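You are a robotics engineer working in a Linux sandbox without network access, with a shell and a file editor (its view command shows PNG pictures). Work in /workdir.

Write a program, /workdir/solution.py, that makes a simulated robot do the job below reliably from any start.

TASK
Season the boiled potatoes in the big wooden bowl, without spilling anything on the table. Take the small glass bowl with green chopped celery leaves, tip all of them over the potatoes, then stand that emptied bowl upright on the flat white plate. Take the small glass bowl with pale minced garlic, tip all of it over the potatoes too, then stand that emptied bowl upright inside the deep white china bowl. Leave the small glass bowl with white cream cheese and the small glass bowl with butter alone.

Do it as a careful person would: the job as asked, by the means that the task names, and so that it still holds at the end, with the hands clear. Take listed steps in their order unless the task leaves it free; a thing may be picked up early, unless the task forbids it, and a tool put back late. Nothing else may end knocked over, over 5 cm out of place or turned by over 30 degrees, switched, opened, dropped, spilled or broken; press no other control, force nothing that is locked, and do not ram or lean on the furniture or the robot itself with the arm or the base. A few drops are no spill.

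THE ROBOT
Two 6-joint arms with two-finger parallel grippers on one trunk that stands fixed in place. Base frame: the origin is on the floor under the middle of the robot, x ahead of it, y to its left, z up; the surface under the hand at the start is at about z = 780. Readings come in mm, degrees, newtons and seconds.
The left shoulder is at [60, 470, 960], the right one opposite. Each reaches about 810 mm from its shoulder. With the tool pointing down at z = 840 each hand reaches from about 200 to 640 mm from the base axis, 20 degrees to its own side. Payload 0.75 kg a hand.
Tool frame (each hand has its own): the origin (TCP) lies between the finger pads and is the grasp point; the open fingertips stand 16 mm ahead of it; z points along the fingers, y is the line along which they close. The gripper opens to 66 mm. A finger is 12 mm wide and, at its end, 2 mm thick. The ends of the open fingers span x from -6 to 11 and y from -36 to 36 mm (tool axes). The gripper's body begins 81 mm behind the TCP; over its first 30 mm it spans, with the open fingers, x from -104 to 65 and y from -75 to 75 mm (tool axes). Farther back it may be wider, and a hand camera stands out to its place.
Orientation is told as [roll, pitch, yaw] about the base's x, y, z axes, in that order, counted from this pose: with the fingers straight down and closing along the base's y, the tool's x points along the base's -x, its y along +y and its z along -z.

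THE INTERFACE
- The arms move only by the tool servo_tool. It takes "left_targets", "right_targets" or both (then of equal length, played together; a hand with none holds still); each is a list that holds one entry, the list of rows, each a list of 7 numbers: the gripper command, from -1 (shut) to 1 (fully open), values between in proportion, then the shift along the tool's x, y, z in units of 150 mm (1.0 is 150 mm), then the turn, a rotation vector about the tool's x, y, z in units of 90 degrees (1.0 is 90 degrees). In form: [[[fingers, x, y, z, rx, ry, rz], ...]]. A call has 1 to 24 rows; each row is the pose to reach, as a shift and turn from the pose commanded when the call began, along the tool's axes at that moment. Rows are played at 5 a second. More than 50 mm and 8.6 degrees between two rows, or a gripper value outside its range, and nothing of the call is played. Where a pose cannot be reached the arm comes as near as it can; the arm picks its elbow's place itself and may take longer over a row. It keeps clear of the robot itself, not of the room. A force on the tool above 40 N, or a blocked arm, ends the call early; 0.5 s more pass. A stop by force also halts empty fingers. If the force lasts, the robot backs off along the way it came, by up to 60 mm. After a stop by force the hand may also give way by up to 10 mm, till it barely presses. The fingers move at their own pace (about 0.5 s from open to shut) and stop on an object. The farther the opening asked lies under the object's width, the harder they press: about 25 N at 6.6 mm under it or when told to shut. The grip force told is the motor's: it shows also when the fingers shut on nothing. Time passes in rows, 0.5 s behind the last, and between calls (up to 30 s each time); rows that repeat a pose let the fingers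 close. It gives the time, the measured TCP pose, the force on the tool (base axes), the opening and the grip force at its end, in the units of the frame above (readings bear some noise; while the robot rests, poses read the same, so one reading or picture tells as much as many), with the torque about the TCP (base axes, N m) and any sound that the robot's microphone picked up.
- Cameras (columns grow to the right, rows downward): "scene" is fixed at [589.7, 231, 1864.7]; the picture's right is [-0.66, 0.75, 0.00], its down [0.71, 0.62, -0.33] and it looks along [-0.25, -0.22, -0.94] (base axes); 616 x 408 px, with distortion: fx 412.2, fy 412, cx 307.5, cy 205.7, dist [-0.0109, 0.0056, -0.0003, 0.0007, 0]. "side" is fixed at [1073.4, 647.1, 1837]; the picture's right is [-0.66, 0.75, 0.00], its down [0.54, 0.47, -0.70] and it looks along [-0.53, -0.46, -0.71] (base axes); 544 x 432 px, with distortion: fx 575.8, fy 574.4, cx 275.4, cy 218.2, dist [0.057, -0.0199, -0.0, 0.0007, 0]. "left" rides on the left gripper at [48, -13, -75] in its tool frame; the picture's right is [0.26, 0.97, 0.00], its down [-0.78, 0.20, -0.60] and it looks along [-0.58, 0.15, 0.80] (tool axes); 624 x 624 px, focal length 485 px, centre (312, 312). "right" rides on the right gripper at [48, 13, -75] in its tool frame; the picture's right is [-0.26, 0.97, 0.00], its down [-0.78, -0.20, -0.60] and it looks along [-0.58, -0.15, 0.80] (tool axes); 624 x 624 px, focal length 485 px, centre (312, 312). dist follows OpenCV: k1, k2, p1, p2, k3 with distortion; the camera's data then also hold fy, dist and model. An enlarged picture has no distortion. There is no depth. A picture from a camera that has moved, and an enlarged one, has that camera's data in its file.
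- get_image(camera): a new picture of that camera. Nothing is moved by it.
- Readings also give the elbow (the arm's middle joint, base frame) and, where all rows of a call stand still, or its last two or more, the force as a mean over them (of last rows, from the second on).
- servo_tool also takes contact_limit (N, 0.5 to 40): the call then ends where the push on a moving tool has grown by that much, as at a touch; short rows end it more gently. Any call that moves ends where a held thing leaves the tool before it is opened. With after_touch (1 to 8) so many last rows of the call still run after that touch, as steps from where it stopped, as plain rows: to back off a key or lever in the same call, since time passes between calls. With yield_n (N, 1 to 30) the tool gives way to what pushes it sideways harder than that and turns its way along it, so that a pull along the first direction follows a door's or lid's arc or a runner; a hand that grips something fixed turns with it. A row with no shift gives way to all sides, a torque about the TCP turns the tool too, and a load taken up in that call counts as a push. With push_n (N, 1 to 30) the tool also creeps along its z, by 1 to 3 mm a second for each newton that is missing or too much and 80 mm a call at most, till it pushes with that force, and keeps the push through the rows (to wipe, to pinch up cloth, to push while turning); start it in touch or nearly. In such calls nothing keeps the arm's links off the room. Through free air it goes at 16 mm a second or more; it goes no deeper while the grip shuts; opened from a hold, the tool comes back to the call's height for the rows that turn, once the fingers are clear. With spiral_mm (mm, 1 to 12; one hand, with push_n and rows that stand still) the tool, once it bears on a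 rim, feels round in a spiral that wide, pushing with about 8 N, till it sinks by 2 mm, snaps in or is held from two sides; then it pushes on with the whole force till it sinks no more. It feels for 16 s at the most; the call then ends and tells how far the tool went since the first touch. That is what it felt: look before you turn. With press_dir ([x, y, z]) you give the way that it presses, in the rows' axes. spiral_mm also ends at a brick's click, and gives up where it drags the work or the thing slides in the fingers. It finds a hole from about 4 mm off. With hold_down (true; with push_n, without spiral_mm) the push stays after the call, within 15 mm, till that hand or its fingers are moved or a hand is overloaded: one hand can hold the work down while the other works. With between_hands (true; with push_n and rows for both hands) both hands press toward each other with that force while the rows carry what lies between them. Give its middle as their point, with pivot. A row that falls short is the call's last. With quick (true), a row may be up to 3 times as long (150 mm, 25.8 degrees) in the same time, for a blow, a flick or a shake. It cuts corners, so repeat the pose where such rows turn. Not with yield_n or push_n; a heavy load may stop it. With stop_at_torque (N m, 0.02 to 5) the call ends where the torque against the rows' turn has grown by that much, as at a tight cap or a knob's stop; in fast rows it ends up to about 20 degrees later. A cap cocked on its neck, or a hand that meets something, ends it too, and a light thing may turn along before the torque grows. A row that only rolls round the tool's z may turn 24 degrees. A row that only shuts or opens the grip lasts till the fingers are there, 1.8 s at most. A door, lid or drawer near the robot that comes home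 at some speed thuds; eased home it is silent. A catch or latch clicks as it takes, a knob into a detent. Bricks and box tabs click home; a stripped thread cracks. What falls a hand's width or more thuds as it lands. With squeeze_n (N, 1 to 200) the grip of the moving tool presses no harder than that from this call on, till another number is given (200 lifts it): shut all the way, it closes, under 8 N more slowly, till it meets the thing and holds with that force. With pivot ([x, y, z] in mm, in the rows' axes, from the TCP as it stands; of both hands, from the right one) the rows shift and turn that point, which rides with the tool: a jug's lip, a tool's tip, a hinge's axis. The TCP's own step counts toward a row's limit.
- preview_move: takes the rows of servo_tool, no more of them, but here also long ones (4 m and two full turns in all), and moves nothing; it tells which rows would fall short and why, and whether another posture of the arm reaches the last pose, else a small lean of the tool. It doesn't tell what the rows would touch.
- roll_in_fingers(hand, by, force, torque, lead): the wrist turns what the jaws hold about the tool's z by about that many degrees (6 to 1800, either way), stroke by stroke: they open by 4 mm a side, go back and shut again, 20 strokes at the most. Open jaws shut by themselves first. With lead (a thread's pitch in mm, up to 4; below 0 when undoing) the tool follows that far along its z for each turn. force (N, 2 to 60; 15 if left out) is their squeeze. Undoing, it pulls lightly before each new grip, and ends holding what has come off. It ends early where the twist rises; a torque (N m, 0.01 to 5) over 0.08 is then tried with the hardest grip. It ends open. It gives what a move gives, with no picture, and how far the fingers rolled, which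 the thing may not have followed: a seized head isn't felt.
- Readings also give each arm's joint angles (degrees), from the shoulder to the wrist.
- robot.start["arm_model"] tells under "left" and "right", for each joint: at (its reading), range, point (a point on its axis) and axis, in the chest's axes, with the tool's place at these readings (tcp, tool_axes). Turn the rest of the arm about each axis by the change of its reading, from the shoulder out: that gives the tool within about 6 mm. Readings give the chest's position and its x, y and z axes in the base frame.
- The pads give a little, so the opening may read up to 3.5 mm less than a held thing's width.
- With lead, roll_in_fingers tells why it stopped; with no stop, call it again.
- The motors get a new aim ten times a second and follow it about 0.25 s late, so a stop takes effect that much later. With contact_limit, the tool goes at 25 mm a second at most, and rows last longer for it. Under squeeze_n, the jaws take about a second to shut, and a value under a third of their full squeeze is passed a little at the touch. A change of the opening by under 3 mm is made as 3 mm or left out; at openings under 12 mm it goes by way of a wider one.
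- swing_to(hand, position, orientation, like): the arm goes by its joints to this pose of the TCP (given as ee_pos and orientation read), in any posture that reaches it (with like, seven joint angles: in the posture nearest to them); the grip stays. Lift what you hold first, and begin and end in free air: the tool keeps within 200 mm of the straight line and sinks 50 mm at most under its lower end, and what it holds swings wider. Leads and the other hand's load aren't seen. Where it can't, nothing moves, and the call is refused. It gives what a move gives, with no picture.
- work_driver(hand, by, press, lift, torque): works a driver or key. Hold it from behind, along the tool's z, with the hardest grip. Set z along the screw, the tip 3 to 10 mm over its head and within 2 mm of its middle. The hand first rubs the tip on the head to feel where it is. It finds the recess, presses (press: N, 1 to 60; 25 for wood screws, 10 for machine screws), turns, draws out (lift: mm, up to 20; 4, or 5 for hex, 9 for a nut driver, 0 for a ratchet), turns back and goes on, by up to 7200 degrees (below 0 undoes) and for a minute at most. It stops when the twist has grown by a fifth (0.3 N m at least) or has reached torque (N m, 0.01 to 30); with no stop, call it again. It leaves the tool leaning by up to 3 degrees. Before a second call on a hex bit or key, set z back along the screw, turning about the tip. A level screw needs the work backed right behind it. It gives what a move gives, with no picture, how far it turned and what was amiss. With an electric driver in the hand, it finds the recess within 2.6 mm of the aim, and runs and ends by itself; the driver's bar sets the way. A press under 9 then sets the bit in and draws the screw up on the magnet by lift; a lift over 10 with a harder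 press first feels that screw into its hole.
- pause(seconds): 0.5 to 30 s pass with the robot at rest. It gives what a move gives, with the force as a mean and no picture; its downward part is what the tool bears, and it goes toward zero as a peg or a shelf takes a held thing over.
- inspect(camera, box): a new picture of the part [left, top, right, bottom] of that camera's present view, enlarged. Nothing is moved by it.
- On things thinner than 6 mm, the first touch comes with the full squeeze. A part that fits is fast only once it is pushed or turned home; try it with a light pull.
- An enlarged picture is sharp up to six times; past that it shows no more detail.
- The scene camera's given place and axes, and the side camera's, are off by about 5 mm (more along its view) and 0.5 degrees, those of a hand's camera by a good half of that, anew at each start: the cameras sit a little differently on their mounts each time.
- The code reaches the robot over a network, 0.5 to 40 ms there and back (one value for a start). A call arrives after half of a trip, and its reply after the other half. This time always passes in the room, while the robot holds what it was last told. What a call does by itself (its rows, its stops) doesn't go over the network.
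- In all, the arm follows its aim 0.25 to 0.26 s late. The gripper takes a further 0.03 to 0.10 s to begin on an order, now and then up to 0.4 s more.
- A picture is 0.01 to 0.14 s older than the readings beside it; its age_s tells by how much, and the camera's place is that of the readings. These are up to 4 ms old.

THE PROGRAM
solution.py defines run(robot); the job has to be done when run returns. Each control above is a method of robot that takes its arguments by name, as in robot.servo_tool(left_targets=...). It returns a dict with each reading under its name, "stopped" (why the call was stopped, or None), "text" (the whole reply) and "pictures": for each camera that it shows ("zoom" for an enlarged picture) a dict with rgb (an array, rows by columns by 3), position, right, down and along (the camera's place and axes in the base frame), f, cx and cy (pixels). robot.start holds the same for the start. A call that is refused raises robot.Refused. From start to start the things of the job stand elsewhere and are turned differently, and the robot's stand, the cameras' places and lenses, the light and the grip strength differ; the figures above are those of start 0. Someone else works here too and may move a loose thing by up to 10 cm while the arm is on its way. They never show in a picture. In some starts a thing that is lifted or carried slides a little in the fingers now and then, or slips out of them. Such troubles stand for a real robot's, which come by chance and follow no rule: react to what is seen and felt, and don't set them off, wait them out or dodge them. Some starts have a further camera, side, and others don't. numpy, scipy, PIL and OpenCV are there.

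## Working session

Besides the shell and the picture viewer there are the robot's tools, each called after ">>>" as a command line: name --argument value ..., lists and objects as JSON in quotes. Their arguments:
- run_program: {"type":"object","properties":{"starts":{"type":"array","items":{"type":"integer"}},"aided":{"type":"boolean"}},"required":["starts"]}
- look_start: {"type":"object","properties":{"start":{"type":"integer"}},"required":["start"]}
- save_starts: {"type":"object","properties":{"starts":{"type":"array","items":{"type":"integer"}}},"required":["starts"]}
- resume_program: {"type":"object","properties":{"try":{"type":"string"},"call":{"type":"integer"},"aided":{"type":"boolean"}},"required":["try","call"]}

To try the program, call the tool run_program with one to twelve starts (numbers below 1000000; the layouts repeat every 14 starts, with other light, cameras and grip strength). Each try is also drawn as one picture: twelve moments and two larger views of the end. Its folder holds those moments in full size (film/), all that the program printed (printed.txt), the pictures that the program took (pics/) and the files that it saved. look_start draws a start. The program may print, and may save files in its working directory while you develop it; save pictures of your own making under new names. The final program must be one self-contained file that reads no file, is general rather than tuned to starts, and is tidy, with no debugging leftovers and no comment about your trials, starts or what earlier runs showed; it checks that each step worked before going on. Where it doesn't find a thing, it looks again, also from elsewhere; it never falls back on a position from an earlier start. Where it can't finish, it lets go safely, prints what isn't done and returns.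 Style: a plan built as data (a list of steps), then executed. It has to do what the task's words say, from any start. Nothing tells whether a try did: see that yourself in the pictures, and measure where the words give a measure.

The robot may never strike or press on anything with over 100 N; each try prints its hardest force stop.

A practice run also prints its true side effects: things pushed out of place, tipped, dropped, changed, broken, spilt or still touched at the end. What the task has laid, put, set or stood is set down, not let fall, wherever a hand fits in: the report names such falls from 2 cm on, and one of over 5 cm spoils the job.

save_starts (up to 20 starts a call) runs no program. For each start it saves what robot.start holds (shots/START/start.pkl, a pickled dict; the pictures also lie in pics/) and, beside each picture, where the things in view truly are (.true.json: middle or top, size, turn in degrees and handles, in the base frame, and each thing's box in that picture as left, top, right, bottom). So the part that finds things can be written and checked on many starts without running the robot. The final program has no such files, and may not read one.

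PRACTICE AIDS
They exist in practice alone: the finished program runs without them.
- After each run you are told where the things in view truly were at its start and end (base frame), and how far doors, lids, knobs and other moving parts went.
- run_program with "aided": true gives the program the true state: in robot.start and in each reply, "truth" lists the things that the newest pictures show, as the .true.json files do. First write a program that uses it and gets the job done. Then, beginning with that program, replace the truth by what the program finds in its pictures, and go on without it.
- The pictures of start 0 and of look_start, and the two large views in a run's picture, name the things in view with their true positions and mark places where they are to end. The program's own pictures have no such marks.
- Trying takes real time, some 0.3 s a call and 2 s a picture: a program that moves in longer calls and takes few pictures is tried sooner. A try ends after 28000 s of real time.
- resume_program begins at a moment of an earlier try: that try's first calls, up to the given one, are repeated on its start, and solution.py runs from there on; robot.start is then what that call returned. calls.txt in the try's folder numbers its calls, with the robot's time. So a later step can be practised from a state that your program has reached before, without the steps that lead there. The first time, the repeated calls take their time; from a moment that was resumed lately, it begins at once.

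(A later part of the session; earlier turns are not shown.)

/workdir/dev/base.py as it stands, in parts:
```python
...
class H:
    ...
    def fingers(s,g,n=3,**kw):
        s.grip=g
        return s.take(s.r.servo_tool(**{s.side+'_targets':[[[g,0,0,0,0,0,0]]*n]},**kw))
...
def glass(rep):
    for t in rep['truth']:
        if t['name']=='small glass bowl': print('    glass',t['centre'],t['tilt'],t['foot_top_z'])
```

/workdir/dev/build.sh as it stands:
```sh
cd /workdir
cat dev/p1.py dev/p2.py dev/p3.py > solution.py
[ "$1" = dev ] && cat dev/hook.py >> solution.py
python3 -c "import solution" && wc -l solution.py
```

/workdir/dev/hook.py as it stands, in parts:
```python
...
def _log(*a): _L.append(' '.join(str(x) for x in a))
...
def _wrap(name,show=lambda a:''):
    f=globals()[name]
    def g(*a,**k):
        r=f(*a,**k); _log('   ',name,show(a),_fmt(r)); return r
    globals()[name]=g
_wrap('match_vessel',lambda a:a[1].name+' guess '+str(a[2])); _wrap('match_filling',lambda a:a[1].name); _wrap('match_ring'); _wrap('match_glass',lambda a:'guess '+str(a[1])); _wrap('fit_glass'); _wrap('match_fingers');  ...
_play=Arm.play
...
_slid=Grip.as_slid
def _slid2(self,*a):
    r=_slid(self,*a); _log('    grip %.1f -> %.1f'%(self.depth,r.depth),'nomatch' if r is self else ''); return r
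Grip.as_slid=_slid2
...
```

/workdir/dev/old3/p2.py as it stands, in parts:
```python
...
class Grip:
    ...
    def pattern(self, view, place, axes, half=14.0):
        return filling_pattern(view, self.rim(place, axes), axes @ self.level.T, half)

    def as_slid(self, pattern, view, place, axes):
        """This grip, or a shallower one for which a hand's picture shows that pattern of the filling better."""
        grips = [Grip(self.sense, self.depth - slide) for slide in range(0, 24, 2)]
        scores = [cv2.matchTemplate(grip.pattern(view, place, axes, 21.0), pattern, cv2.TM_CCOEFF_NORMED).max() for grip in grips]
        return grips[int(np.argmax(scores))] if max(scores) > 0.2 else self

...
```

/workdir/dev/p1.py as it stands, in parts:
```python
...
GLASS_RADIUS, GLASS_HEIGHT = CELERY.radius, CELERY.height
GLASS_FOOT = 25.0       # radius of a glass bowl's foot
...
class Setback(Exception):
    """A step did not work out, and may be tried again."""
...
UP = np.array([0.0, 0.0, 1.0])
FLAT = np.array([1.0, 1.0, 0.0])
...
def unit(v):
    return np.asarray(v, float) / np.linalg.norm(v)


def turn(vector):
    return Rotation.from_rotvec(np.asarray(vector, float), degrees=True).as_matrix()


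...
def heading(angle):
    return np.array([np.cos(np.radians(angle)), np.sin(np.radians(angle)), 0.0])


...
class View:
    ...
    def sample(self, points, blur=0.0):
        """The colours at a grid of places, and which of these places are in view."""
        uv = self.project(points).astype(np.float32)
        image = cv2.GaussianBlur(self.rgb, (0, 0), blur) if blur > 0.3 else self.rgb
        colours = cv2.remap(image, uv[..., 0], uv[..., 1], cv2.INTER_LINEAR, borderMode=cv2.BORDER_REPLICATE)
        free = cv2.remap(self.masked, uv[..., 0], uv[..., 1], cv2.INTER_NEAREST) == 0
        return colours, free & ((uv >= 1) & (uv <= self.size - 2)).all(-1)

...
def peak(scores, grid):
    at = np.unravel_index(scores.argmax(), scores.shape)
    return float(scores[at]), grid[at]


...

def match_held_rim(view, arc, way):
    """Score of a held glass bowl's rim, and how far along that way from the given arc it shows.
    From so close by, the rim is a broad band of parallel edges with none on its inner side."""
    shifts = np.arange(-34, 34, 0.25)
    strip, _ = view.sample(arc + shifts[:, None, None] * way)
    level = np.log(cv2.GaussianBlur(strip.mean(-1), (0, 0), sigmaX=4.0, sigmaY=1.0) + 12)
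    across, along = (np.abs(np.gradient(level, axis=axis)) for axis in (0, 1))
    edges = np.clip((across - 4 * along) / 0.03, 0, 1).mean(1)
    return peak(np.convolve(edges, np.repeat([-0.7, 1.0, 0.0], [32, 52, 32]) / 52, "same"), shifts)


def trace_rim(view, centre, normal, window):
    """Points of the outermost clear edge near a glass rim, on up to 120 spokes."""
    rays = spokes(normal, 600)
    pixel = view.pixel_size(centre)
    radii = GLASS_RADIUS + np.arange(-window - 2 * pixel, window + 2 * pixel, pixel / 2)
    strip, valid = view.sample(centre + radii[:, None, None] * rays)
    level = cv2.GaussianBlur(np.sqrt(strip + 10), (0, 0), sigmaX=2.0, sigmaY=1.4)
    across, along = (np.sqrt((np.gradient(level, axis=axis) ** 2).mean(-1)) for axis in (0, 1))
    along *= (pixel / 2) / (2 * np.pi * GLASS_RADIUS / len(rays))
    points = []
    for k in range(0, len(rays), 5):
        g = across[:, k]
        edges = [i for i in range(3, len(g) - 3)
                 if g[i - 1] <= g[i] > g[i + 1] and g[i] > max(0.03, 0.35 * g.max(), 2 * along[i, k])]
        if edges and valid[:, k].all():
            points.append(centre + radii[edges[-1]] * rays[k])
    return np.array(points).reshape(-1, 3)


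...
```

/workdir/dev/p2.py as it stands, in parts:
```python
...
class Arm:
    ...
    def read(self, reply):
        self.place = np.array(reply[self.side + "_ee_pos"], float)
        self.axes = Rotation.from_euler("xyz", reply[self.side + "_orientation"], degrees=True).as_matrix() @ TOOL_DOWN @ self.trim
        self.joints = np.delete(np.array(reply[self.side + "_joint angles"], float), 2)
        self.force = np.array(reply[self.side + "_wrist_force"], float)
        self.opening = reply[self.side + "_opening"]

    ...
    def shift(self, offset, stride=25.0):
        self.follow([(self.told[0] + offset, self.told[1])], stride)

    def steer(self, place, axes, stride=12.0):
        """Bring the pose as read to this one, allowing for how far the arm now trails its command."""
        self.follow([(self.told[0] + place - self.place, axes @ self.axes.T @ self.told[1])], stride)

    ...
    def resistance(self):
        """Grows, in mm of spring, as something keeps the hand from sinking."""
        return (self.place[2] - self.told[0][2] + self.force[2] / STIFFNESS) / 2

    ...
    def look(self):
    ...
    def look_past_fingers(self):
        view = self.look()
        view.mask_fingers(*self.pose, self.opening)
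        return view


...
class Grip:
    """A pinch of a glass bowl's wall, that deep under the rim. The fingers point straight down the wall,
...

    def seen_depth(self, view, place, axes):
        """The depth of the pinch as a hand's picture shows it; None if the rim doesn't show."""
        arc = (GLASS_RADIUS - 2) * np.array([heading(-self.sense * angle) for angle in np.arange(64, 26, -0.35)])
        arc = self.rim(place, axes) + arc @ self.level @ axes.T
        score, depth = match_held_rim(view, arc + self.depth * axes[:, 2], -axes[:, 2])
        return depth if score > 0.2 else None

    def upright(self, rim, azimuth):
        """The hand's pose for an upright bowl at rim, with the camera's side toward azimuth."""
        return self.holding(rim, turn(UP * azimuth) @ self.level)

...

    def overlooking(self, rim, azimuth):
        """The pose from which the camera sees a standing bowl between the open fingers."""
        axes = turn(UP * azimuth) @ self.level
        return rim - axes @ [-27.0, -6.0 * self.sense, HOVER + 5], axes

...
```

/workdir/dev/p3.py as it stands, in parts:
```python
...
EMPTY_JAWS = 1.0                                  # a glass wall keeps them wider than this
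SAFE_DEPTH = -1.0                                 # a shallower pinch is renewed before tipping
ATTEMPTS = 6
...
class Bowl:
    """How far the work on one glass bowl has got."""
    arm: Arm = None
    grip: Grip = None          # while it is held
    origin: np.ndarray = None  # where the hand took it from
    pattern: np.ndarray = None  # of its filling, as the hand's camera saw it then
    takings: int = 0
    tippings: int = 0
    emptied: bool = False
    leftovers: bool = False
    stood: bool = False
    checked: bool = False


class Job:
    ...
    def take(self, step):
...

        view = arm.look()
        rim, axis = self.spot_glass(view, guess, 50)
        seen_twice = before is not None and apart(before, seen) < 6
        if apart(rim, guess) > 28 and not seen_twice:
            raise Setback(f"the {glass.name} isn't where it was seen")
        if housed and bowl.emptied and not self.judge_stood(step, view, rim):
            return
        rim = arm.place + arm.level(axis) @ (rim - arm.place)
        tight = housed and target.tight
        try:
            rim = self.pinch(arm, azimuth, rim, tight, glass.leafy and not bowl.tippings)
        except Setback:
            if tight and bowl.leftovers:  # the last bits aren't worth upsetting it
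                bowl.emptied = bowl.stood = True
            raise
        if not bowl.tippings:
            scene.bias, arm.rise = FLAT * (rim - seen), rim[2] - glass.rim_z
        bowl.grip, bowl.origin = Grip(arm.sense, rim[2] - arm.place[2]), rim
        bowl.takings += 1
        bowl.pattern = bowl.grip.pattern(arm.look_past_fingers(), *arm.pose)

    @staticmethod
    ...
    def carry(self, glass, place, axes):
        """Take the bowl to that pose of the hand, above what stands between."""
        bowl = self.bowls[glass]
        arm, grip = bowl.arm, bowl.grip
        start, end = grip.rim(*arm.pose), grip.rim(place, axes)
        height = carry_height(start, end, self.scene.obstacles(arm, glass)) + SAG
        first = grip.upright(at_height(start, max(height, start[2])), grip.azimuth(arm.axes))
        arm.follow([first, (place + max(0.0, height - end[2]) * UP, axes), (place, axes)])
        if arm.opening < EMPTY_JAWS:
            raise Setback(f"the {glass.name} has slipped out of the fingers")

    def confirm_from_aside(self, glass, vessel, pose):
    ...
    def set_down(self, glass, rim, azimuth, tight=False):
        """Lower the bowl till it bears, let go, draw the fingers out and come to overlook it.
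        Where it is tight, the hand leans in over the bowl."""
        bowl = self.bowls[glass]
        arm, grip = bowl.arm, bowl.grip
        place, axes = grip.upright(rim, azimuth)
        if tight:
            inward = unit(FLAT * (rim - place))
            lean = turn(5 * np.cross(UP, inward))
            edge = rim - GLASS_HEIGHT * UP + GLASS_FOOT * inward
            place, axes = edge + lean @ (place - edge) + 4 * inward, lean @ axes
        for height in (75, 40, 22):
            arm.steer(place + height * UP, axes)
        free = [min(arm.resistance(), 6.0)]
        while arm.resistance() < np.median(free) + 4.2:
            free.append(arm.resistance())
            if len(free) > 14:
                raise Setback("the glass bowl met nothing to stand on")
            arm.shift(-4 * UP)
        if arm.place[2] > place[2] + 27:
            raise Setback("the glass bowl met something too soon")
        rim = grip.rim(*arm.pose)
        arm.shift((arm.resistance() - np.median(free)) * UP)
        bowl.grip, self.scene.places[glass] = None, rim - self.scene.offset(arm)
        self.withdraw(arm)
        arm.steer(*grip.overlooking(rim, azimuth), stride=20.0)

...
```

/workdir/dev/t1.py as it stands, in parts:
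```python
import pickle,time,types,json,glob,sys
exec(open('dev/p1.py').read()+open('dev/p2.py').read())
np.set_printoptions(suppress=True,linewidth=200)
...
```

View /workdir/tmp/a.png

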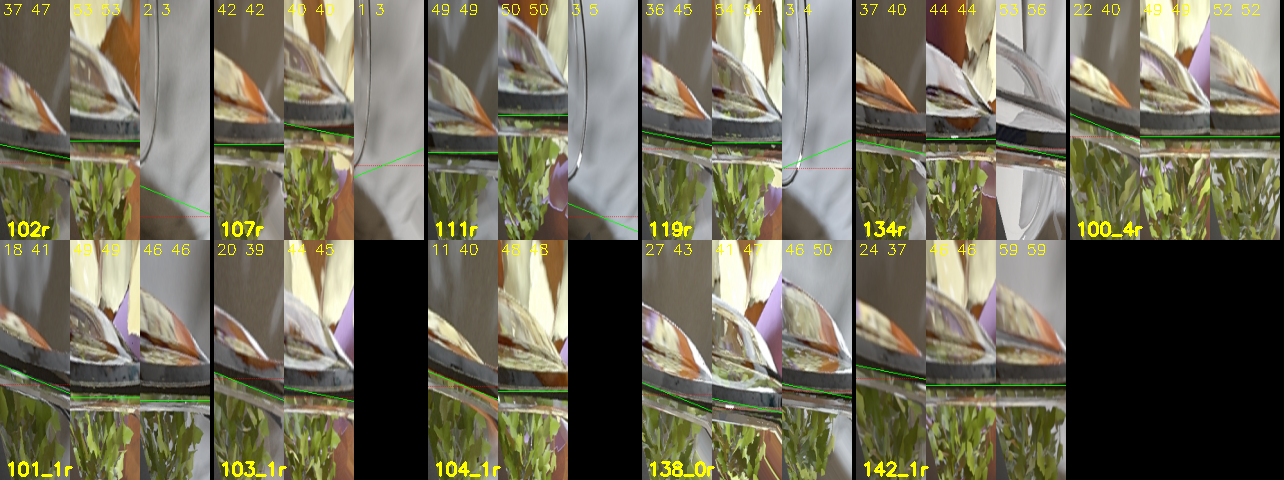

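```bash
cd /workdir && python3 - <<'E'
s=open('dev/p1.py').read()
a=s.index('def match_held_rim('); b=s.index('def trace_rim(')
s=s[:a]+'''def match_held_rim(view, arc, way):
    """Score of a held glass bowl's rim, and how far along that way from the given arc it shows.
    From so close by, the rim is a broad band of parallel edges with none on its inner side."""
    shifts = np.arange(-34, 34, 0.25)
    band = np.repeat([-0.7, 1.0, 0.0], [32, 52, 32]) / 52
    scores = []
    for slant in (-2, 0, 2, 4):
        strip, _ = view.sample(arc + (shifts[:, None] + np.linspace(-slant, slant, len(arc)))[..., None] * way)
        level = np.log(cv2.GaussianBlur(strip.mean(-1), (0, 0), sigmaX=4.0, sigmaY=1.0) + 12)
        across, along = (np.abs(np.gradient(level, axis=axis)) for axis in (0, 1))
        scores.append(np.convolve(np.clip((across - 4 * along) / 0.03, 0, 1).mean(1), band, "same"))
    return peak(np.max(scores, 0), shifts)


'''+s[b:]
open('dev/p1.py','w').write(s)
s=open('dev/p2.py').read()
a=s.index('    def seen_depth(self'); b=s.index('    def upright(self, rim, azimuth):')
s=s[:a]+'''    def as_slid(self, view, place, axes):
        """This grip, or a shallower one where a hand's picture shows that the bowl has slid."""
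        arc = (GLASS_RADIUS - 2) * np.array([heading(-self.sense * angle) for angle in np.arange(64, 26, -0.35)])
        arc = self.rim(place, axes) + arc @ self.level @ axes.T + self.depth * axes[:, 2]
        score, depth = match_held_rim(view, arc, -axes[:, 2])
        return Grip(self.sense, depth) if score > 0.22 and depth < self.depth - 3 else self

'''+s[b:]
s=s.replace('''    def overlooking(self, rim, azimuth):''','''    def landing(self, rim, azimuth, tight):
        """The pose for setting the bowl down at rim; where it is tight, the hand leans in over the bowl."""
        place, axes = self.upright(rim, azimuth)
        if not tight:
            return place, axes
        inward = unit(FLAT * (rim - place))
        lean = turn(5 * np.cross(UP, inward))
        edge = rim - GLASS_HEIGHT * UP + GLASS_FOOT * inward
        return edge + lean @ (place - edge) + 4 * inward, lean @ axes

    def overlooking(self, rim, azimuth):''')
open('dev/p2.py','w').write(s)
s=open('dev/p3.py').read()
s=s.replace('''    pattern: np.ndarray = None  # of its filling, as the hand's camera saw it then
''','')
s=s.replace('''        bowl.pattern = bowl.grip.pattern(arm.look_past_fingers(), *arm.pose)
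''','')
s=s.replace("# a shallower pinch is renewed before tipping","# a shallower pinch won't do for tipping, nor for feeling a floor")
s=s.replace('''        rim = arm.place + arm.level(axis) @ (rim - arm.place)
''','''        if not housed:
            rim = arm.place + arm.level(axis) @ (rim - arm.place)
''')
s=s.replace('''        if arm.opening < EMPTY_JAWS:
            raise Setback(f"the {glass.name} has slipped out of the fingers")
''','''        self.watch_grip(glass)

    def watch_grip(self, glass):
        """Make sure that the bowl is still held, and see how far it has slid in the fingers."""
        bowl = self.bowls[glass]
        if bowl.arm.opening < EMPTY_JAWS:
            raise Setback(f"the {glass.name} has slipped out of the fingers")
        bowl.grip = bowl.grip.as_slid(bowl.arm.look(), *bowl.arm.pose)
''')
s=s.replace('''        if not bowl.tippings:
            bowl.grip = bowl.grip.as_slid(bowl.pattern, arm.look_past_fingers(), *arm.pose)
''','')
a=s.index('        """Lower the bowl till it bears'); b=s.index('        rim = grip.rim(*arm.pose)\n        arm.shift((arm')
s=s[:a]+'''        """Lower the bowl till it bears, let go, draw the fingers out and come to overlook it.
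        A bowl that hangs by the fingertips would tip before it bore, so it goes by height alone."""
        bowl = self.bowls[glass]
        arm = bowl.arm
        for height in (75, 40, 22):
            arm.steer(*bowl.grip.landing(rim + height * UP, azimuth, tight))
            self.watch_grip(glass)
        grip = bowl.grip
        seated = grip.landing(rim, azimuth, tight)[0][2]
        free = [min(arm.resistance(), 6.0)]
        while arm.resistance() < np.median(free) + 4.2 and (grip.depth > SAFE_DEPTH or arm.place[2] > seated + 1):
            free.append(arm.resistance())
            if len(free) > 14:
                raise Setback("the glass bowl met nothing to stand on")
            arm.shift(-4 * UP)
        if arm.place[2] > seated + 27:
            raise Setback("the glass bowl met something too soon")
'''+s[b:]
open('dev/p3.py','w').write(s)
s=open('dev/hook.py').read()
s=s.replace("_wrap('shows_leftovers')","_wrap('shows_leftovers'); _wrap('match_held_rim')")
s=s.replace("""    r=_slid(self,*a); _log('    grip %.1f -> %.1f'%(self.depth,r.depth),'nomatch' if r is self else ''); return r""","""    r=_slid(self,*a); _log('    grip %.1f -> %.1f'%(self.depth,r.depth)); return r
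_land=Grip.landing
def _land2(self,*a):
    r=_land(self,*a); _log('    landing %.1f'%r[0][2]); return r
Grip.landing=_land2""")
open('dev/hook.py','w').write(s)
E
cat dev/fault2.py; grep -h -A22 "== stand" runs/095_start127/log.txt | cut -c1-150 | head -30
```

```text
_F2={}
_run4=run
def run(robot):
    V=open('/workdir/tmp/variants').read().split(); open('/workdir/tmp/variants','w').write(' '.join(V[1:])); print('FAULT',V[0])
    _F2.clear(); _F2.update({k:int(n) for k,n in (f.split(':') for f in V[0].split('+'))}); _run4(robot)
_wd=Job.withdraw
def _wd2(arm):
    if _F2.get('stop'+arm.side[0]):
        _F2['stop'+arm.side[0]]-=1; arm.set_jaws(SLIM_GAP); arm.told=arm.pose; raise Setback('injected stop')
    _wd(arm)
Job.withdraw=staticmethod(_wd2)
_sl=shows_leftovers
def shows_leftovers(view,glass,rim):
    k='left'+glass.name[0]
    if _F2.get(k): _F2[k]-=1; return True
    return _sl(view,glass,rim)
_sd=Job.set_down
def _sd2(self,glass,rim,azimuth,tight=False):
    if _F2.get('off') and not tight: _F2['off']-=1; rim=rim+[24,-48,3]
    return _sd(self,glass,rim,azimuth,tight)
Job.set_down=_sd2
== stand stand the celery bowl on the plate
    choose_azimuth  -21.87
  #31 r n15 [ 329.  -282.9  934.8] lag [0.3 0.7 5.9] [ 0.9 -0.4 -0.2] F [ 1.8 -0.4  6.7] gap 2.4 q [  42.  -16.  139.  -26.   30. -101.] res 5.7 t 69
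  #32 PIC get_image right glass[355,-251,923]/26 woode[480,0,822]/0 plate[345,-240,790]/0 glass[490,230,801]/0 servi[330,312,814]/0
    match_vessel white plate guess [ 344.7 -246.4  800.3] 0.86 [ 345.7 -242.4  800.3]
  #33 r n5 [ 325.3 -279.4  897. ] lag [-3.2  0.6  1.2] [ 0.3 -0.3  0.2] F [-11.7  -4.9  -2.9] gap 2.4 q [  27.   -4.  131.   22.   42. -147.] res -0.6
  #34 r n3 [ 333.3 -277.3  871.5] lag [1.3 2.5 6. ] [ 0.9 -0.2  0.4] F [3.2 0.5 5.8] gap 2.4 q [  26.    0.  132.   26.   37. -151.] res 5.4 t 71
  #35 r n2 [ 330.  -279.2  847.7] lag [2.6 2.5 5. ] [ 1.1 -0.3  0.1] F [3.4 0.5 6.5] gap 2.4 q [  26.    3.  134.   29.   32. -154.] res 5.2 t 72
  #36 r n1 [ 330.2 -278.7  843.8] lag [2.8 3.  5.1] [ 1.1 -0.3  0.2] F [2.9 0.5 6.8] gap 2.4 q [  26.    4.  134.   29.   32. -155.] res 5.4 t 73
  #37 r n1 [ 330.1 -278.8  839.6] lag [2.7 2.9 4.9] [ 1.1 -0.3  0.1] F [3.5 0.3 6.6] gap 2.4 q [  26.    5.  134.   30.   31. -156.] res 5.2 t 74
  #38 r n1 [ 330.  -278.7  835.7] lag [2.6 3.  5. ] [ 1.  -0.4  0.3] F [3.1 1.1 6.6] gap 2.4 q [  26.    6.  134.   31.   30. -157.] res 5.3 t 74
  #39 r n1 [ 330.3 -278.6  831.5] lag [2.9 3.1 4.8] [ 1.1 -0.3  0.1] F [4.  0.4 6.6] gap 2.4 q [  26.    6.  135.   32.   29. -158.] res 5.2 t 75
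  #40 r n1 [ 330.8 -278.5  828. ] lag [3.4 3.2 5.3] [ 1.  -0.4  0.1] F [ 3.6 -0.3  6.6] gap 2.4 q [  26.    7.  135.   32.   28. -159.] res 5.4 t 76
  #41 r n1 [ 330.6 -278.2  823.7] lag [3.2 3.5 5. ] [ 1.2 -0.4  0.2] F [3.6 1.3 7.1] gap 2.4 q [  26.    8.  135.   34.   28. -160.] res 5.5 t 77
  #42 r n1 [ 331.7 -277.4  821.9] lag [4.3 4.3 7.2] [ 1.3 -0.8  0.3] F [ 3.  -1.  11.8] gap 2.4 q [  26.    8.  135.   35.   27. -161.] res 8.5 t 77
  #43 r n1 [ 333.  -276.6  820.9] lag [ 5.6  5.1 10.2] [ 1.6 -1.2  0.2] F [ 0.2 -3.4 17.5] gap 2.4 q [  26.    8.  135.   36.   26. -162.] res 12.4 t 
  #44 r n1 [ 331.9 -277.7  821.1] lag [4.5 4.  3.3] [ 1.2 -0.9  0. ] F [4.3 2.6 0.1] gap 2.4 q [  26.    8.  135.   34.   27. -161.] res 1.7 t 79
  #45 r n4 [ 330.3 -278.8  820.3] lag [2.9 2.9 2.5] [ 0.7 -0.4 -0.1] F [2.1 0.8 1.9] gap 15.6 q [  27.    8.  135.   33.   27. -160.] res 2.0 t 80
  #46 r n8 [ 314.8 -302.1  882.4] lag [-4.1 -0.3 -7.2] [0.1 1.  0.3] F [ -2.    0.3 -10.2] gap 15.6 q [  23.   -5.  135.   24.   41. -151.] res -7.8 t
  #47 r n4 [ 361.7 -284.4  935. ] lag [-3.4  0.4  1.1] [ 0.8 -0.   0.1] F [-11.1  -3.6  -2.8] gap 66.0 q [  23.   -4.  122.   21.   50. -147.] res -0.
  #48 PIC get_image right glass[345,-239,807]/0 woode[480,0,822]/0 plate[345,-240,790]/0 glass[490,230,801]/0 servi[330,312,814]/0
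    match_glass guess [ 350.  -239.9  823.3] 0.73 [ 352.1 -244.1  830.5]
    fit_glass  0.93 [ 350.9 -241.7  826.2] ax[-1.4 -0.5]
--
== stand stand the garlic bowl in the china bowl
    choose_azimuth  30.58
  #77 l n16 [314.9 347.8 927.3] lag [-0.6 -2.1  4.7] [-0.9 -0.4 -0.4] F [-0.6 -1.4  6.3] gap 3.0 q [  33.  -24.  146.  -20.   31. -106.] res 5.0 t 150
  #78 PIC get_image left glass[345,-239,807]/0 woode[480,0,822]/0 plate[345,-240,790]/0 glass[336,309,924]/29 servi[330,312,814]/0
    match_vessel china bowl guess [333.8 315.7 846.9] 0.82 [330.8 326.7 846.9]
  #79 l n5 [310.8 353.3 898.5] lag [-3.1 -1.9  1. ] [-0.5 -0.6 -0.3] F [-9.7  0.5 -2.1] gap 3.0 q [  16.  -10.  136.   17.   49. -144.] res -0.4 t 151
```

```bash
cd /workdir; ls; ls dev; cat dev/build.sh; wc -l dev/p1.py dev/p2.py dev/p3.py
```

```text
dev
mont.py
pics
runs
shots
solution.py
start0
tmp
after.py
aim.py
ba.py
base.py
bench.py
benchv.py
build.sh
chunk.py
cmp.py
collect.py
crop.py
crop2.py
dep.py
dep2.py
e1.py
e2.py
e3.py
e4.py
e5.py
e6.py
e7.py
e7v.py
e8.py
e9.py
empty.py
ends.py
fault.py
fault2.py
fin.py
fin2.py
final_043.py
final_078.py
final_081.py
final_094.py
final_097.py
force_left.py
g1.py
g2.py
g3.py
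g4.py
g5.py
h1.py
h2.py
h3.py
h4.py
h5.py
h6.py
h7.py
h8.py
hook.py
k1.py
k2.py
k3.py
l1.py
l2.py
l3.py
l4.py
left.py
lg.sh
lib.py
m1.py
m2.py
m3.py
m4.py
m5.py
marg.py
old
old2
old3
p1.py
p1_prev.py
p2.py
p2_043.py
p2_078.py
p3.py
p3_043.py
p3_078.py
pairs.py
probe.py
probe_state.py
probeh.py
probev.py
rows.py
rs.py
s1.py
sh1.py
sh2.py
show.py
shut.py
shut2.py
shutv.py
slide.py
specks.py
spoon.py
spoon2.py
stray.py
t1.py
t10.py
t11.py
t2.py
t3.py
t4.py
t5.py
t6.py
t7.py
t8.py
t9.py
tang.py
tilt.py
v.py
v1.py
v2.py
v3.py
v4.py
v5.py
v6.py
v7.py
vis.py
when.py
when2.py
when3.py
when4.py
when5.py
when6.py
x1.py
cd /workdir
cat dev/p1.py dev/p2.py dev/p3.py > solution.py
[ "$1" = dev ] && cat dev/hook.py >> solution.py
python3 -c "import solution" && wc -l solution.py
  398 dev/p1.py
  320 dev/p2.py
  436 dev/p3.py
 1154 total
```

```bash
cd /workdir; cat dev/p1.py
```

```text
"""Season the potatoes from two small glass bowls, and stand each emptied bowl where it belongs.

A glass bowl is wider than the jaws, so it is pinched by its wall and emptied by rolling the wrist.
The fixed cameras tell roughly where things are; the hand's camera guides the last centimetres.
Lengths are in mm, angles in degrees, places in the base frame.
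"""
from dataclasses import dataclass
from itertools import product

import cv2
import numpy as np
from scipy.optimize import least_squares
from scipy.signal import fftconvolve
from scipy.spatial import Delaunay
from scipy.spatial.transform import Rotation


# ---------------------------------------------------------------- the things and the plan

TABLE = 780.0


@dataclass(frozen=True)
class Vessel:
    """A round vessel, known by the size of its rim and by what shows inside it.
    Its flat floor lies that high over the table, and leaves that much room round a glass bowl's foot."""
    name: str
    radius: float
    height: float
    inside: str
    floor: float = 0.0
    room: float = 0.0

    @property
    def rim_z(self):
        return TABLE + self.height

    @property
    def tight(self):
        """Whether a hand that holds a glass bowl barely fits in."""
        return self.room < 15

    @property
    def leafy(self):
        """Whether what it holds is thin enough to get between a finger and its wall."""
        return self.inside == "green"


CELERY = Vessel("celery bowl", 43.5, 41.0, "green")
GARLIC = Vessel("garlic bowl", 43.5, 41.0, "pale grains")
WOOD = Vessel("wooden bowl", 147.0, 84.0, "brown")
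PLATE = Vessel("white plate", 99.0, 19.0, "white", floor=6.0, room=35.0)
CHINA = Vessel("china bowl", 74.0, 67.0, "white", floor=8.0, room=7.0)
JUG = Vessel("milk jug", 42.0, 41.0, "milk")
GLASS_RADIUS, GLASS_HEIGHT = CELERY.radius, CELERY.height
GLASS_FOOT = 25.0       # radius of a glass bowl's foot
GLASS_FLARE = 17.0      # lean of its wall
FILL_Z = TABLE + 20.0   # level of what it holds


@dataclass(frozen=True)
class Step:
    action: str
    glass: Vessel
    target: Vessel
    words: str


PLAN = [
    Step("take", CELERY, PLATE, "take the celery bowl"),
    Step("tip", CELERY, WOOD, "tip the celery over the potatoes"),
    Step("stand", CELERY, PLATE, "stand the celery bowl on the plate"),
    Step("take", GARLIC, CHINA, "take the garlic bowl"),
    Step("tip", GARLIC, WOOD, "tip the garlic over the potatoes"),
    Step("stand", GARLIC, CHINA, "stand the garlic bowl in the china bowl"),
    Step("check", CELERY, PLATE, "see that the celery bowl is still on the plate"),
    Step("check", GARLIC, CHINA, "see that the garlic bowl is still in the china bowl"),
]


class Setback(Exception):
    """A step did not work out, and may be tried again."""


# ---------------------------------------------------------------- geometry

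UP = np.array([0.0, 0.0, 1.0])
FLAT = np.array([1.0, 1.0, 0.0])
TOOL_DOWN = np.diag([-1.0, 1.0, -1.0])


def unit(v):
    return np.asarray(v, float) / np.linalg.norm(v)


def turn(vector):
    return Rotation.from_rotvec(np.asarray(vector, float), degrees=True).as_matrix()


def turn_vector(matrix):
    return Rotation.from_matrix(matrix).as_rotvec(degrees=True)


def heading(angle):
    return np.array([np.cos(np.radians(angle)), np.sin(np.radians(angle)), 0.0])


def bearing(v):
    return np.degrees(np.arctan2(v[1], v[0]))


def angle_between(a, b):
    return np.degrees(np.arccos(np.clip(unit(a) @ unit(b), -1, 1)))


def apart(a, b):
    """Distance of two places as seen from above."""
    return np.linalg.norm((np.asarray(a) - b)[..., :2], axis=-1)


def at_height(place, z):
    return np.array([place[0], place[1], z])


def spokes(normal, count):
    first = unit(np.cross([0.0, 1.0, 0.0] if abs(normal[1]) < 0.9 else [1.0, 0.0, 0.0], normal))
    angles = np.linspace(0, 2 * np.pi, count, endpoint=False)
    return np.outer(np.cos(angles), first) + np.outer(np.sin(angles), np.cross(normal, first))


def subdivide(start, poses, stride, twist):
    """Poses (place, axes) that lead from start through the given ones in small steps."""
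    steps = []
    for (p0, r0), (p1, r1) in zip([start] + poses, poses):
        w = turn_vector(r0.T @ r1)
        n = max(1, int(np.ceil(max(np.linalg.norm(p1 - p0) / stride, np.linalg.norm(w) / twist))))
        steps += [(p0 + (p1 - p0) * k / n, r0 @ turn(w * k / n)) for k in range(1, n + 1)]
    return steps


# ---------------------------------------------------------------- reading pictures

# Corners of a finger, in tool axes from the middle of its pad.
FINGER = np.array([[x, y, z] for xs, back, z in (((-4.0, 7.0), 2.5, 18.0), ((-17.0, 15.0), 26.0, -30.0), ((-24.0, 24.0), 36.0, -60.0))
                   for x in xs for y in (-2.0, back)])


class View:
    """A picture and the camera that took it; shift corrects the camera's place, in its own axes."""

    def __init__(self, picture, shift=(0.0, 0.0, 0.0), white=None):
        self.rgb = np.asarray(picture["rgb"], np.float32)
        self.axes = np.array([picture["right"], picture["down"], picture["along"]], float)
        self.place = np.asarray(picture["position"], float) + np.asarray(shift) @ self.axes
        self.focal = np.array([picture["f"], picture.get("fy", picture["f"])], float)
        self.centre = np.array([picture["cx"], picture["cy"]], float)
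        self.dist = np.asarray(picture.get("dist", np.zeros(5)), float)
        self.size = np.array(self.rgb.shape[1::-1])
        self.white = self.colour_cast() if white is None else white
        self.masked = np.zeros(self.rgb.shape[:2], np.uint8)

    def colour_cast(self):
        pixels = self.rgb.reshape(-1, 3)[::3] + 1
        top = pixels.max(1)
        greys = pixels[(pixels.min(1) > 0.72 * top) & (top > 50) & (top < 250)]
        if len(greys) < 100:
            return np.ones(3, np.float32)
        greys = greys[greys.mean(1) >= np.median(greys.mean(1))]
        return np.median(greys / greys.mean(1, keepdims=True), 0)

    def project(self, points):
        seen = (np.asarray(points, float) - self.place) @ self.axes.T
        depth = np.maximum(seen[..., 2], 1e-3)
        x, y = np.clip(seen[..., 0] / depth, -3, 3), np.clip(seen[..., 1] / depth, -3, 3)
        k1, k2, p1, p2, k3 = self.dist
        r2 = np.minimum(x * x + y * y, 1.5)
        gain = 1 + r2 * (k1 + r2 * (k2 + r2 * k3))
        u = x * gain + 2 * p1 * x * y + p2 * (r2 + 2 * x * x)
        v = y * gain + 2 * p2 * x * y + p1 * (r2 + 2 * y * y)
        return np.stack([u, v], -1) * self.focal + self.centre - 0.5

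    def pixel_size(self, place):
        return np.linalg.norm(place - self.place) / self.focal[0]

    def mask(self, outline):
        cv2.fillPoly(self.masked, [np.rint(outline).astype(np.int32)], 1)

    def mask_fingers(self, place, axes, gap):
        """Hide the part of a hand's picture that the fingers take up."""
        for side in (1, -1):
            corners = place + ((FINGER + [0.0, gap / 2, 0.0]) * [1, side, 1]) @ axes.T
            self.mask(cv2.convexHull(self.project(corners).astype(np.float32))[:, 0])

    def sample(self, points, blur=0.0):
        """The colours at a grid of places, and which of these places are in view."""
        uv = self.project(points).astype(np.float32)
        image = cv2.GaussianBlur(self.rgb, (0, 0), blur) if blur > 0.3 else self.rgb
        colours = cv2.remap(image, uv[..., 0], uv[..., 1], cv2.INTER_LINEAR, borderMode=cv2.BORDER_REPLICATE)
        free = cv2.remap(self.masked, uv[..., 0], uv[..., 1], cv2.INTER_NEAREST) == 0
        return colours, free & ((uv >= 1) & (uv <= self.size - 2)).all(-1)

    def plan(self, centre, half, step):
        """A level square about centre, as seen from straight above: places, colours, in view."""
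        ticks = np.arange(-half, half + step / 2, step)
        grid = centre + np.stack(np.meshgrid(ticks, ticks, 0.0), -1)[:, :, 0]
        return (grid, *self.sample(grid, 0.4 * step / self.pixel_size(centre)))


def colour_mask(kind, image, white):
    """Where a plan shows that kind of stuff; pale grains show at a step of 1 mm."""
    image = (image + 4) / white
    level = np.log(image.mean(-1))
    tint = np.log(cv2.GaussianBlur(image, (0, 0), 1.5))
    yellow, red = (tint[..., 0] + tint[..., 1]) / 2 - tint[..., 2], tint[..., 0] - tint[..., 1]
    grain = cv2.GaussianBlur(np.abs(level - cv2.GaussianBlur(level, (0, 0), 1.6)), (0, 0), 1.5)
    return {
        "green": (yellow > 0.35) & (red < 0.03),
        "pale grains": (yellow > 0.06) & (yellow < 0.28) & (np.abs(red) < 0.08) & (grain > 0.03) & (level > np.log(70)),
        "brown": (yellow > 0.35) & (red > 0.25),
        "white": (np.abs(yellow) < 0.2) & (np.abs(red) < 0.12) & (level > np.log(55)),
        "milk": (np.abs(yellow) < 0.12) & (grain < 0.015) & (level > np.log(130)),
        "purple": (yellow < -0.12) & (red > 0.06) & (level > np.log(45)),
    }[kind]


def share_within(mask, outer, inner=0.0):
    """For each pixel, the share of the mask in a ring about it."""
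    ticks = np.arange(-int(outer), int(outer) + 1)
    distance = np.hypot(*np.meshgrid(ticks, ticks))
    kernel = ((distance <= outer) & (distance >= inner)).astype(float)
    return fftconvolve(mask.astype(float), kernel / kernel.sum(), mode="same")


def edge_field(image, valid, floor=0.08):
    """Edges as complex numbers: twice their direction, and a strength that levels off at 1."""
    level = np.sqrt(cv2.GaussianBlur(image, (0, 0), 0.8) + 10)
    slope = (cv2.Sobel(level, cv2.CV_32F, 1, 0) + 1j * cv2.Sobel(level, cv2.CV_32F, 0, 1)) / 8
    field = (slope ** 2).mean(-1) / ((np.abs(slope) ** 2).mean(-1) + floor ** 2)
    return field * cv2.erode(valid.astype(np.uint8), np.ones((5, 5), np.uint8))


def ring_scores(field, radius, width):
    """For each pixel, the share of a circle about it along which edges run."""
    reach = int(radius + 3 * width + 1)
    ticks = np.arange(-reach, reach + 1)
    offset = ticks[None, :] + 1j * ticks[:, None]
    weight = np.exp(-0.5 * ((np.abs(offset) - radius) / width) ** 2)
    kernel = weight * np.exp(-2j * np.angle(offset)) / weight.sum()
    return fftconvolve(field, kernel.astype(np.complex64), mode="same").real


def peak(scores, grid):
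    at = np.unravel_index(scores.argmax(), scores.shape)
    return float(scores[at]), grid[at]


def match_vessel(view, vessel, guess, reach, step=2.0, least=1.0):
    """Score and middle of the best rim of a large vessel within reach of guess.
    A rim is judged by the part that is in view, as long as that is the least share of it."""
    grid, image, valid = view.plan(guess, reach + vessel.radius + 10, step)
    radius = vessel.radius / step
    scores = ring_scores(edge_field(image, valid), radius, 0.9)
    scores /= np.maximum(share_within(valid, radius + 1, radius - 1), least)
    band = (0.95 * radius, 0.7 * radius)
    inside = share_within(colour_mask(vessel.inside, image, view.white) & valid, *band)
    inside /= np.maximum(share_within(valid, *band), least / 2)
    return peak(scores * np.clip(inside / 0.4, 0, 1) * (apart(grid, guess) <= reach), grid)


def match_filling(view, glass, guess, reach, wood):
    """Share and middle of the patch outside the wooden bowl that looks most like that bowl's filling."""
    grid, image, valid = view.plan(at_height(guess, FILL_Z), reach + 25, 1.0)
    share = share_within(colour_mask(glass.inside, image, view.white) & valid, 22)
    return peak(share * (apart(grid, guess) <= reach) * (apart(grid, wood) > WOOD.radius), grid)


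def match_ring(view, guess, reach):
    """Score and middle of the best ring of a glass bowl's size, in a picture from afar."""
    grid, image, valid = view.plan(guess, reach + GLASS_RADIUS + 8, 1.0)
    scores = ring_scores(edge_field(image, valid), GLASS_RADIUS - 1, 1.0)
    return peak(scores * (apart(grid, guess) <= reach), grid)


def match_glass(view, guess, reach, spread):
    """Score and middle of a level glass rim in a close picture; its apparent size gives its distance."""
    step = 0.6
    grid, image, valid = view.plan(guess, reach + GLASS_RADIUS * (1 + spread) + 8, step)
    field = edge_field(image, valid)
    near = np.linalg.norm(grid - guess, axis=-1) <= reach
    radii = np.arange(1 - spread, 1 + spread + 0.06, 0.018) * GLASS_RADIUS
    rings = [ring_scores(field, r / step - 1.2, 1.3) for r in radii]
    best = (0.0, guess)
    for radius, ring, beyond in zip(radii, rings, rings[3:]):
        score, centre = peak((ring - 0.6 * np.maximum(beyond, 0)) * near, grid)
        if score > best[0]:
            best = (score, view.place + (centre - view.place) * GLASS_RADIUS / radius)
    return best


def shows_leftovers(view, glass, rim):
    """Whether a glass bowl that stands on something white holds a spot that is yellower or greener than its ground."""
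    grid, image, valid = view.plan(rim - GLASS_HEIGHT / 2 * UP, 1.6 * GLASS_RADIUS, 0.5)
    outline = view.project(np.concatenate([rim + (GLASS_RADIUS - 5) * spokes(UP, 40),
                                           rim - GLASS_HEIGHT * UP + GLASS_FOOT * spokes(UP, 40)]))
    inside = valid & (Delaunay(outline).find_simplex(view.project(grid)) >= 0)
    image = cv2.GaussianBlur(image, (0, 0), 1.5)
    tint, unclipped = np.log(image + 4), image.max(-1) < 250
    red, green, blue = np.moveaxis(tint - np.median(tint[inside & unclipped], 0), -1, 0) * unclipped
    yellow = np.clip(64 + 250 * (green - blue - np.maximum(red - green, 0)), 0, 255).astype(np.uint8)
    spots = cv2.erode((yellow / 250 - cv2.medianBlur(yellow, 41) / 250), cv2.getStructuringElement(cv2.MORPH_ELLIPSE, (7, 7)))
    return spots[inside].max() > (0.2 if glass.leafy else 0.034)


def match_held_rim(view, arc, way):
    """Score of a held glass bowl's rim, and how far along that way from the given arc it shows.
    From so close by, the rim is a broad band of parallel edges with none on its inner side."""
    shifts = np.arange(-34, 34, 0.25)
    band = np.repeat([-0.7, 1.0, 0.0], [32, 52, 32]) / 52
    scores = []
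    for slant in (-2, 0, 2, 4):
        strip, _ = view.sample(arc + (shifts[:, None] + np.linspace(-slant, slant, len(arc)))[..., None] * way)
        level = np.log(cv2.GaussianBlur(strip.mean(-1), (0, 0), sigmaX=4.0, sigmaY=1.0) + 12)
        across, along = (np.abs(np.gradient(level, axis=axis)) for axis in (0, 1))
        scores.append(np.convolve(np.clip((across - 4 * along) / 0.03, 0, 1).mean(1), band, "same"))
    return peak(np.max(scores, 0), shifts)


def trace_rim(view, centre, normal, window):
    """Points of the outermost clear edge near a glass rim, on up to 120 spokes."""
    rays = spokes(normal, 600)
    pixel = view.pixel_size(centre)
    radii = GLASS_RADIUS + np.arange(-window - 2 * pixel, window + 2 * pixel, pixel / 2)
    strip, valid = view.sample(centre + radii[:, None, None] * rays)
    level = cv2.GaussianBlur(np.sqrt(strip + 10), (0, 0), sigmaX=2.0, sigmaY=1.4)
    across, along = (np.sqrt((np.gradient(level, axis=axis) ** 2).mean(-1)) for axis in (0, 1))
    along *= (pixel / 2) / (2 * np.pi * GLASS_RADIUS / len(rays))
    points = []
    for k in range(0, len(rays), 5):
        g = across[:, k]
        edges = [i for i in range(3, len(g) - 3)
                 if g[i - 1] <= g[i] > g[i + 1] and g[i] > max(0.03, 0.35 * g.max(), 2 * along[i, k])]
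        if edges and valid[:, k].all():
            points.append(centre + radii[edges[-1]] * rays[k])
    return np.array(points).reshape(-1, 3)


def fit_glass(view, centre, slack):
    """Refine the rim of a standing glass bowl: the share of it that was traced, its middle and its axis.
    Its height (mm) and tilt (degrees) stay about within slack."""
    def circle(x):
        return centre + x[:3], turn([x[3], x[4], 0.0]) @ UP

    def misses(x, rays):
        middle, normal = circle(x)
        hits = view.place + rays * (((middle - view.place) @ normal) / (rays @ normal))[:, None]
        return np.linalg.norm(hits - middle, axis=1) - GLASS_RADIUS

    def residuals(x, rays, scale):
        miss = misses(x, rays) / scale
        return np.concatenate([np.sign(miss) * np.sqrt(np.log1p(miss ** 2)), x / [30.0, 30.0, slack, slack, slack]])

    x = np.zeros(5)
    for window in (3.0, 2.0, 1.2):
        rays = trace_rim(view, *circle(x), window) - view.place
        if len(rays) < 12:
            return (0.0, *circle(x))
        x = least_squares(residuals, x, args=(rays, 0.2 * window)).x
    return (np.sum(np.abs(misses(x, rays)) < 0.42) / 120, *circle(x))


# Edges of one open finger in tool axes: its tip, its two flanks and its recess. The other finger mirrors them.
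FINGER_EDGES = np.array([[[-2.9, 33.0, 16.0], [6.7, 33.0, 16.0]],
                         [[-3.3, 32.9, 15.2], [-20.8, 37.8, -34.0]],
                         [[6.7, 34.6, 16.0], [11.7, 48.9, -11.6]],
                         [[0.4, 35.1, -2.5], [6.2, 37.6, -29.6]],
                         [[0.3, 34.8, -2.0], [-11.6, 38.3, -34.1]]])


def match_fingers(view, field, place, axes):
    """Score and shift of a hand's camera on its mount, from where an edge field shows the open fingers."""
    edges = np.concatenate([FINGER_EDGES, FINGER_EDGES * [1, -1, 1]])
    t = np.linspace(0.06, 0.94, 16)[:, None]
    seen = (place + (edges[:, None, 0] * (1 - t) + edges[:, None, 1] * t) @ axes.T - view.place) @ view.axes.T

    def pixels(shifts):
        d = seen - shifts[..., None, None, :]
        return d[..., :2] / d[..., 2:] * view.focal + view.centre - 0.5

    runs = np.diff(pixels(np.zeros(3))[:, [0, -1]], axis=1)[:, 0]
    aligned = [(-field * np.exp(-2j * np.arctan2(run[1], run[0]))).real for run in runs]
    score, shift = 0.0, np.zeros(3)
    for blur, ticks in ((2.5, np.linspace(-9, 9, 27)), (1.0, np.linspace(-1.0, 1.0, 13))):
        shifts = shift + np.stack(np.meshgrid(ticks, ticks, 1.7 * ticks), -1).reshape(-1, 3)
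        uv = np.clip(np.rint(pixels(shifts)).astype(int), 0, view.size - 1)
        scores = [cv2.GaussianBlur(m, (0, 0), blur)[uv[:, k, :, 1], uv[:, k, :, 0]].mean(-1) for k, m in enumerate(aligned)]
        score, shift = peak(np.mean(scores, 0), shifts)
    return score, shift
```

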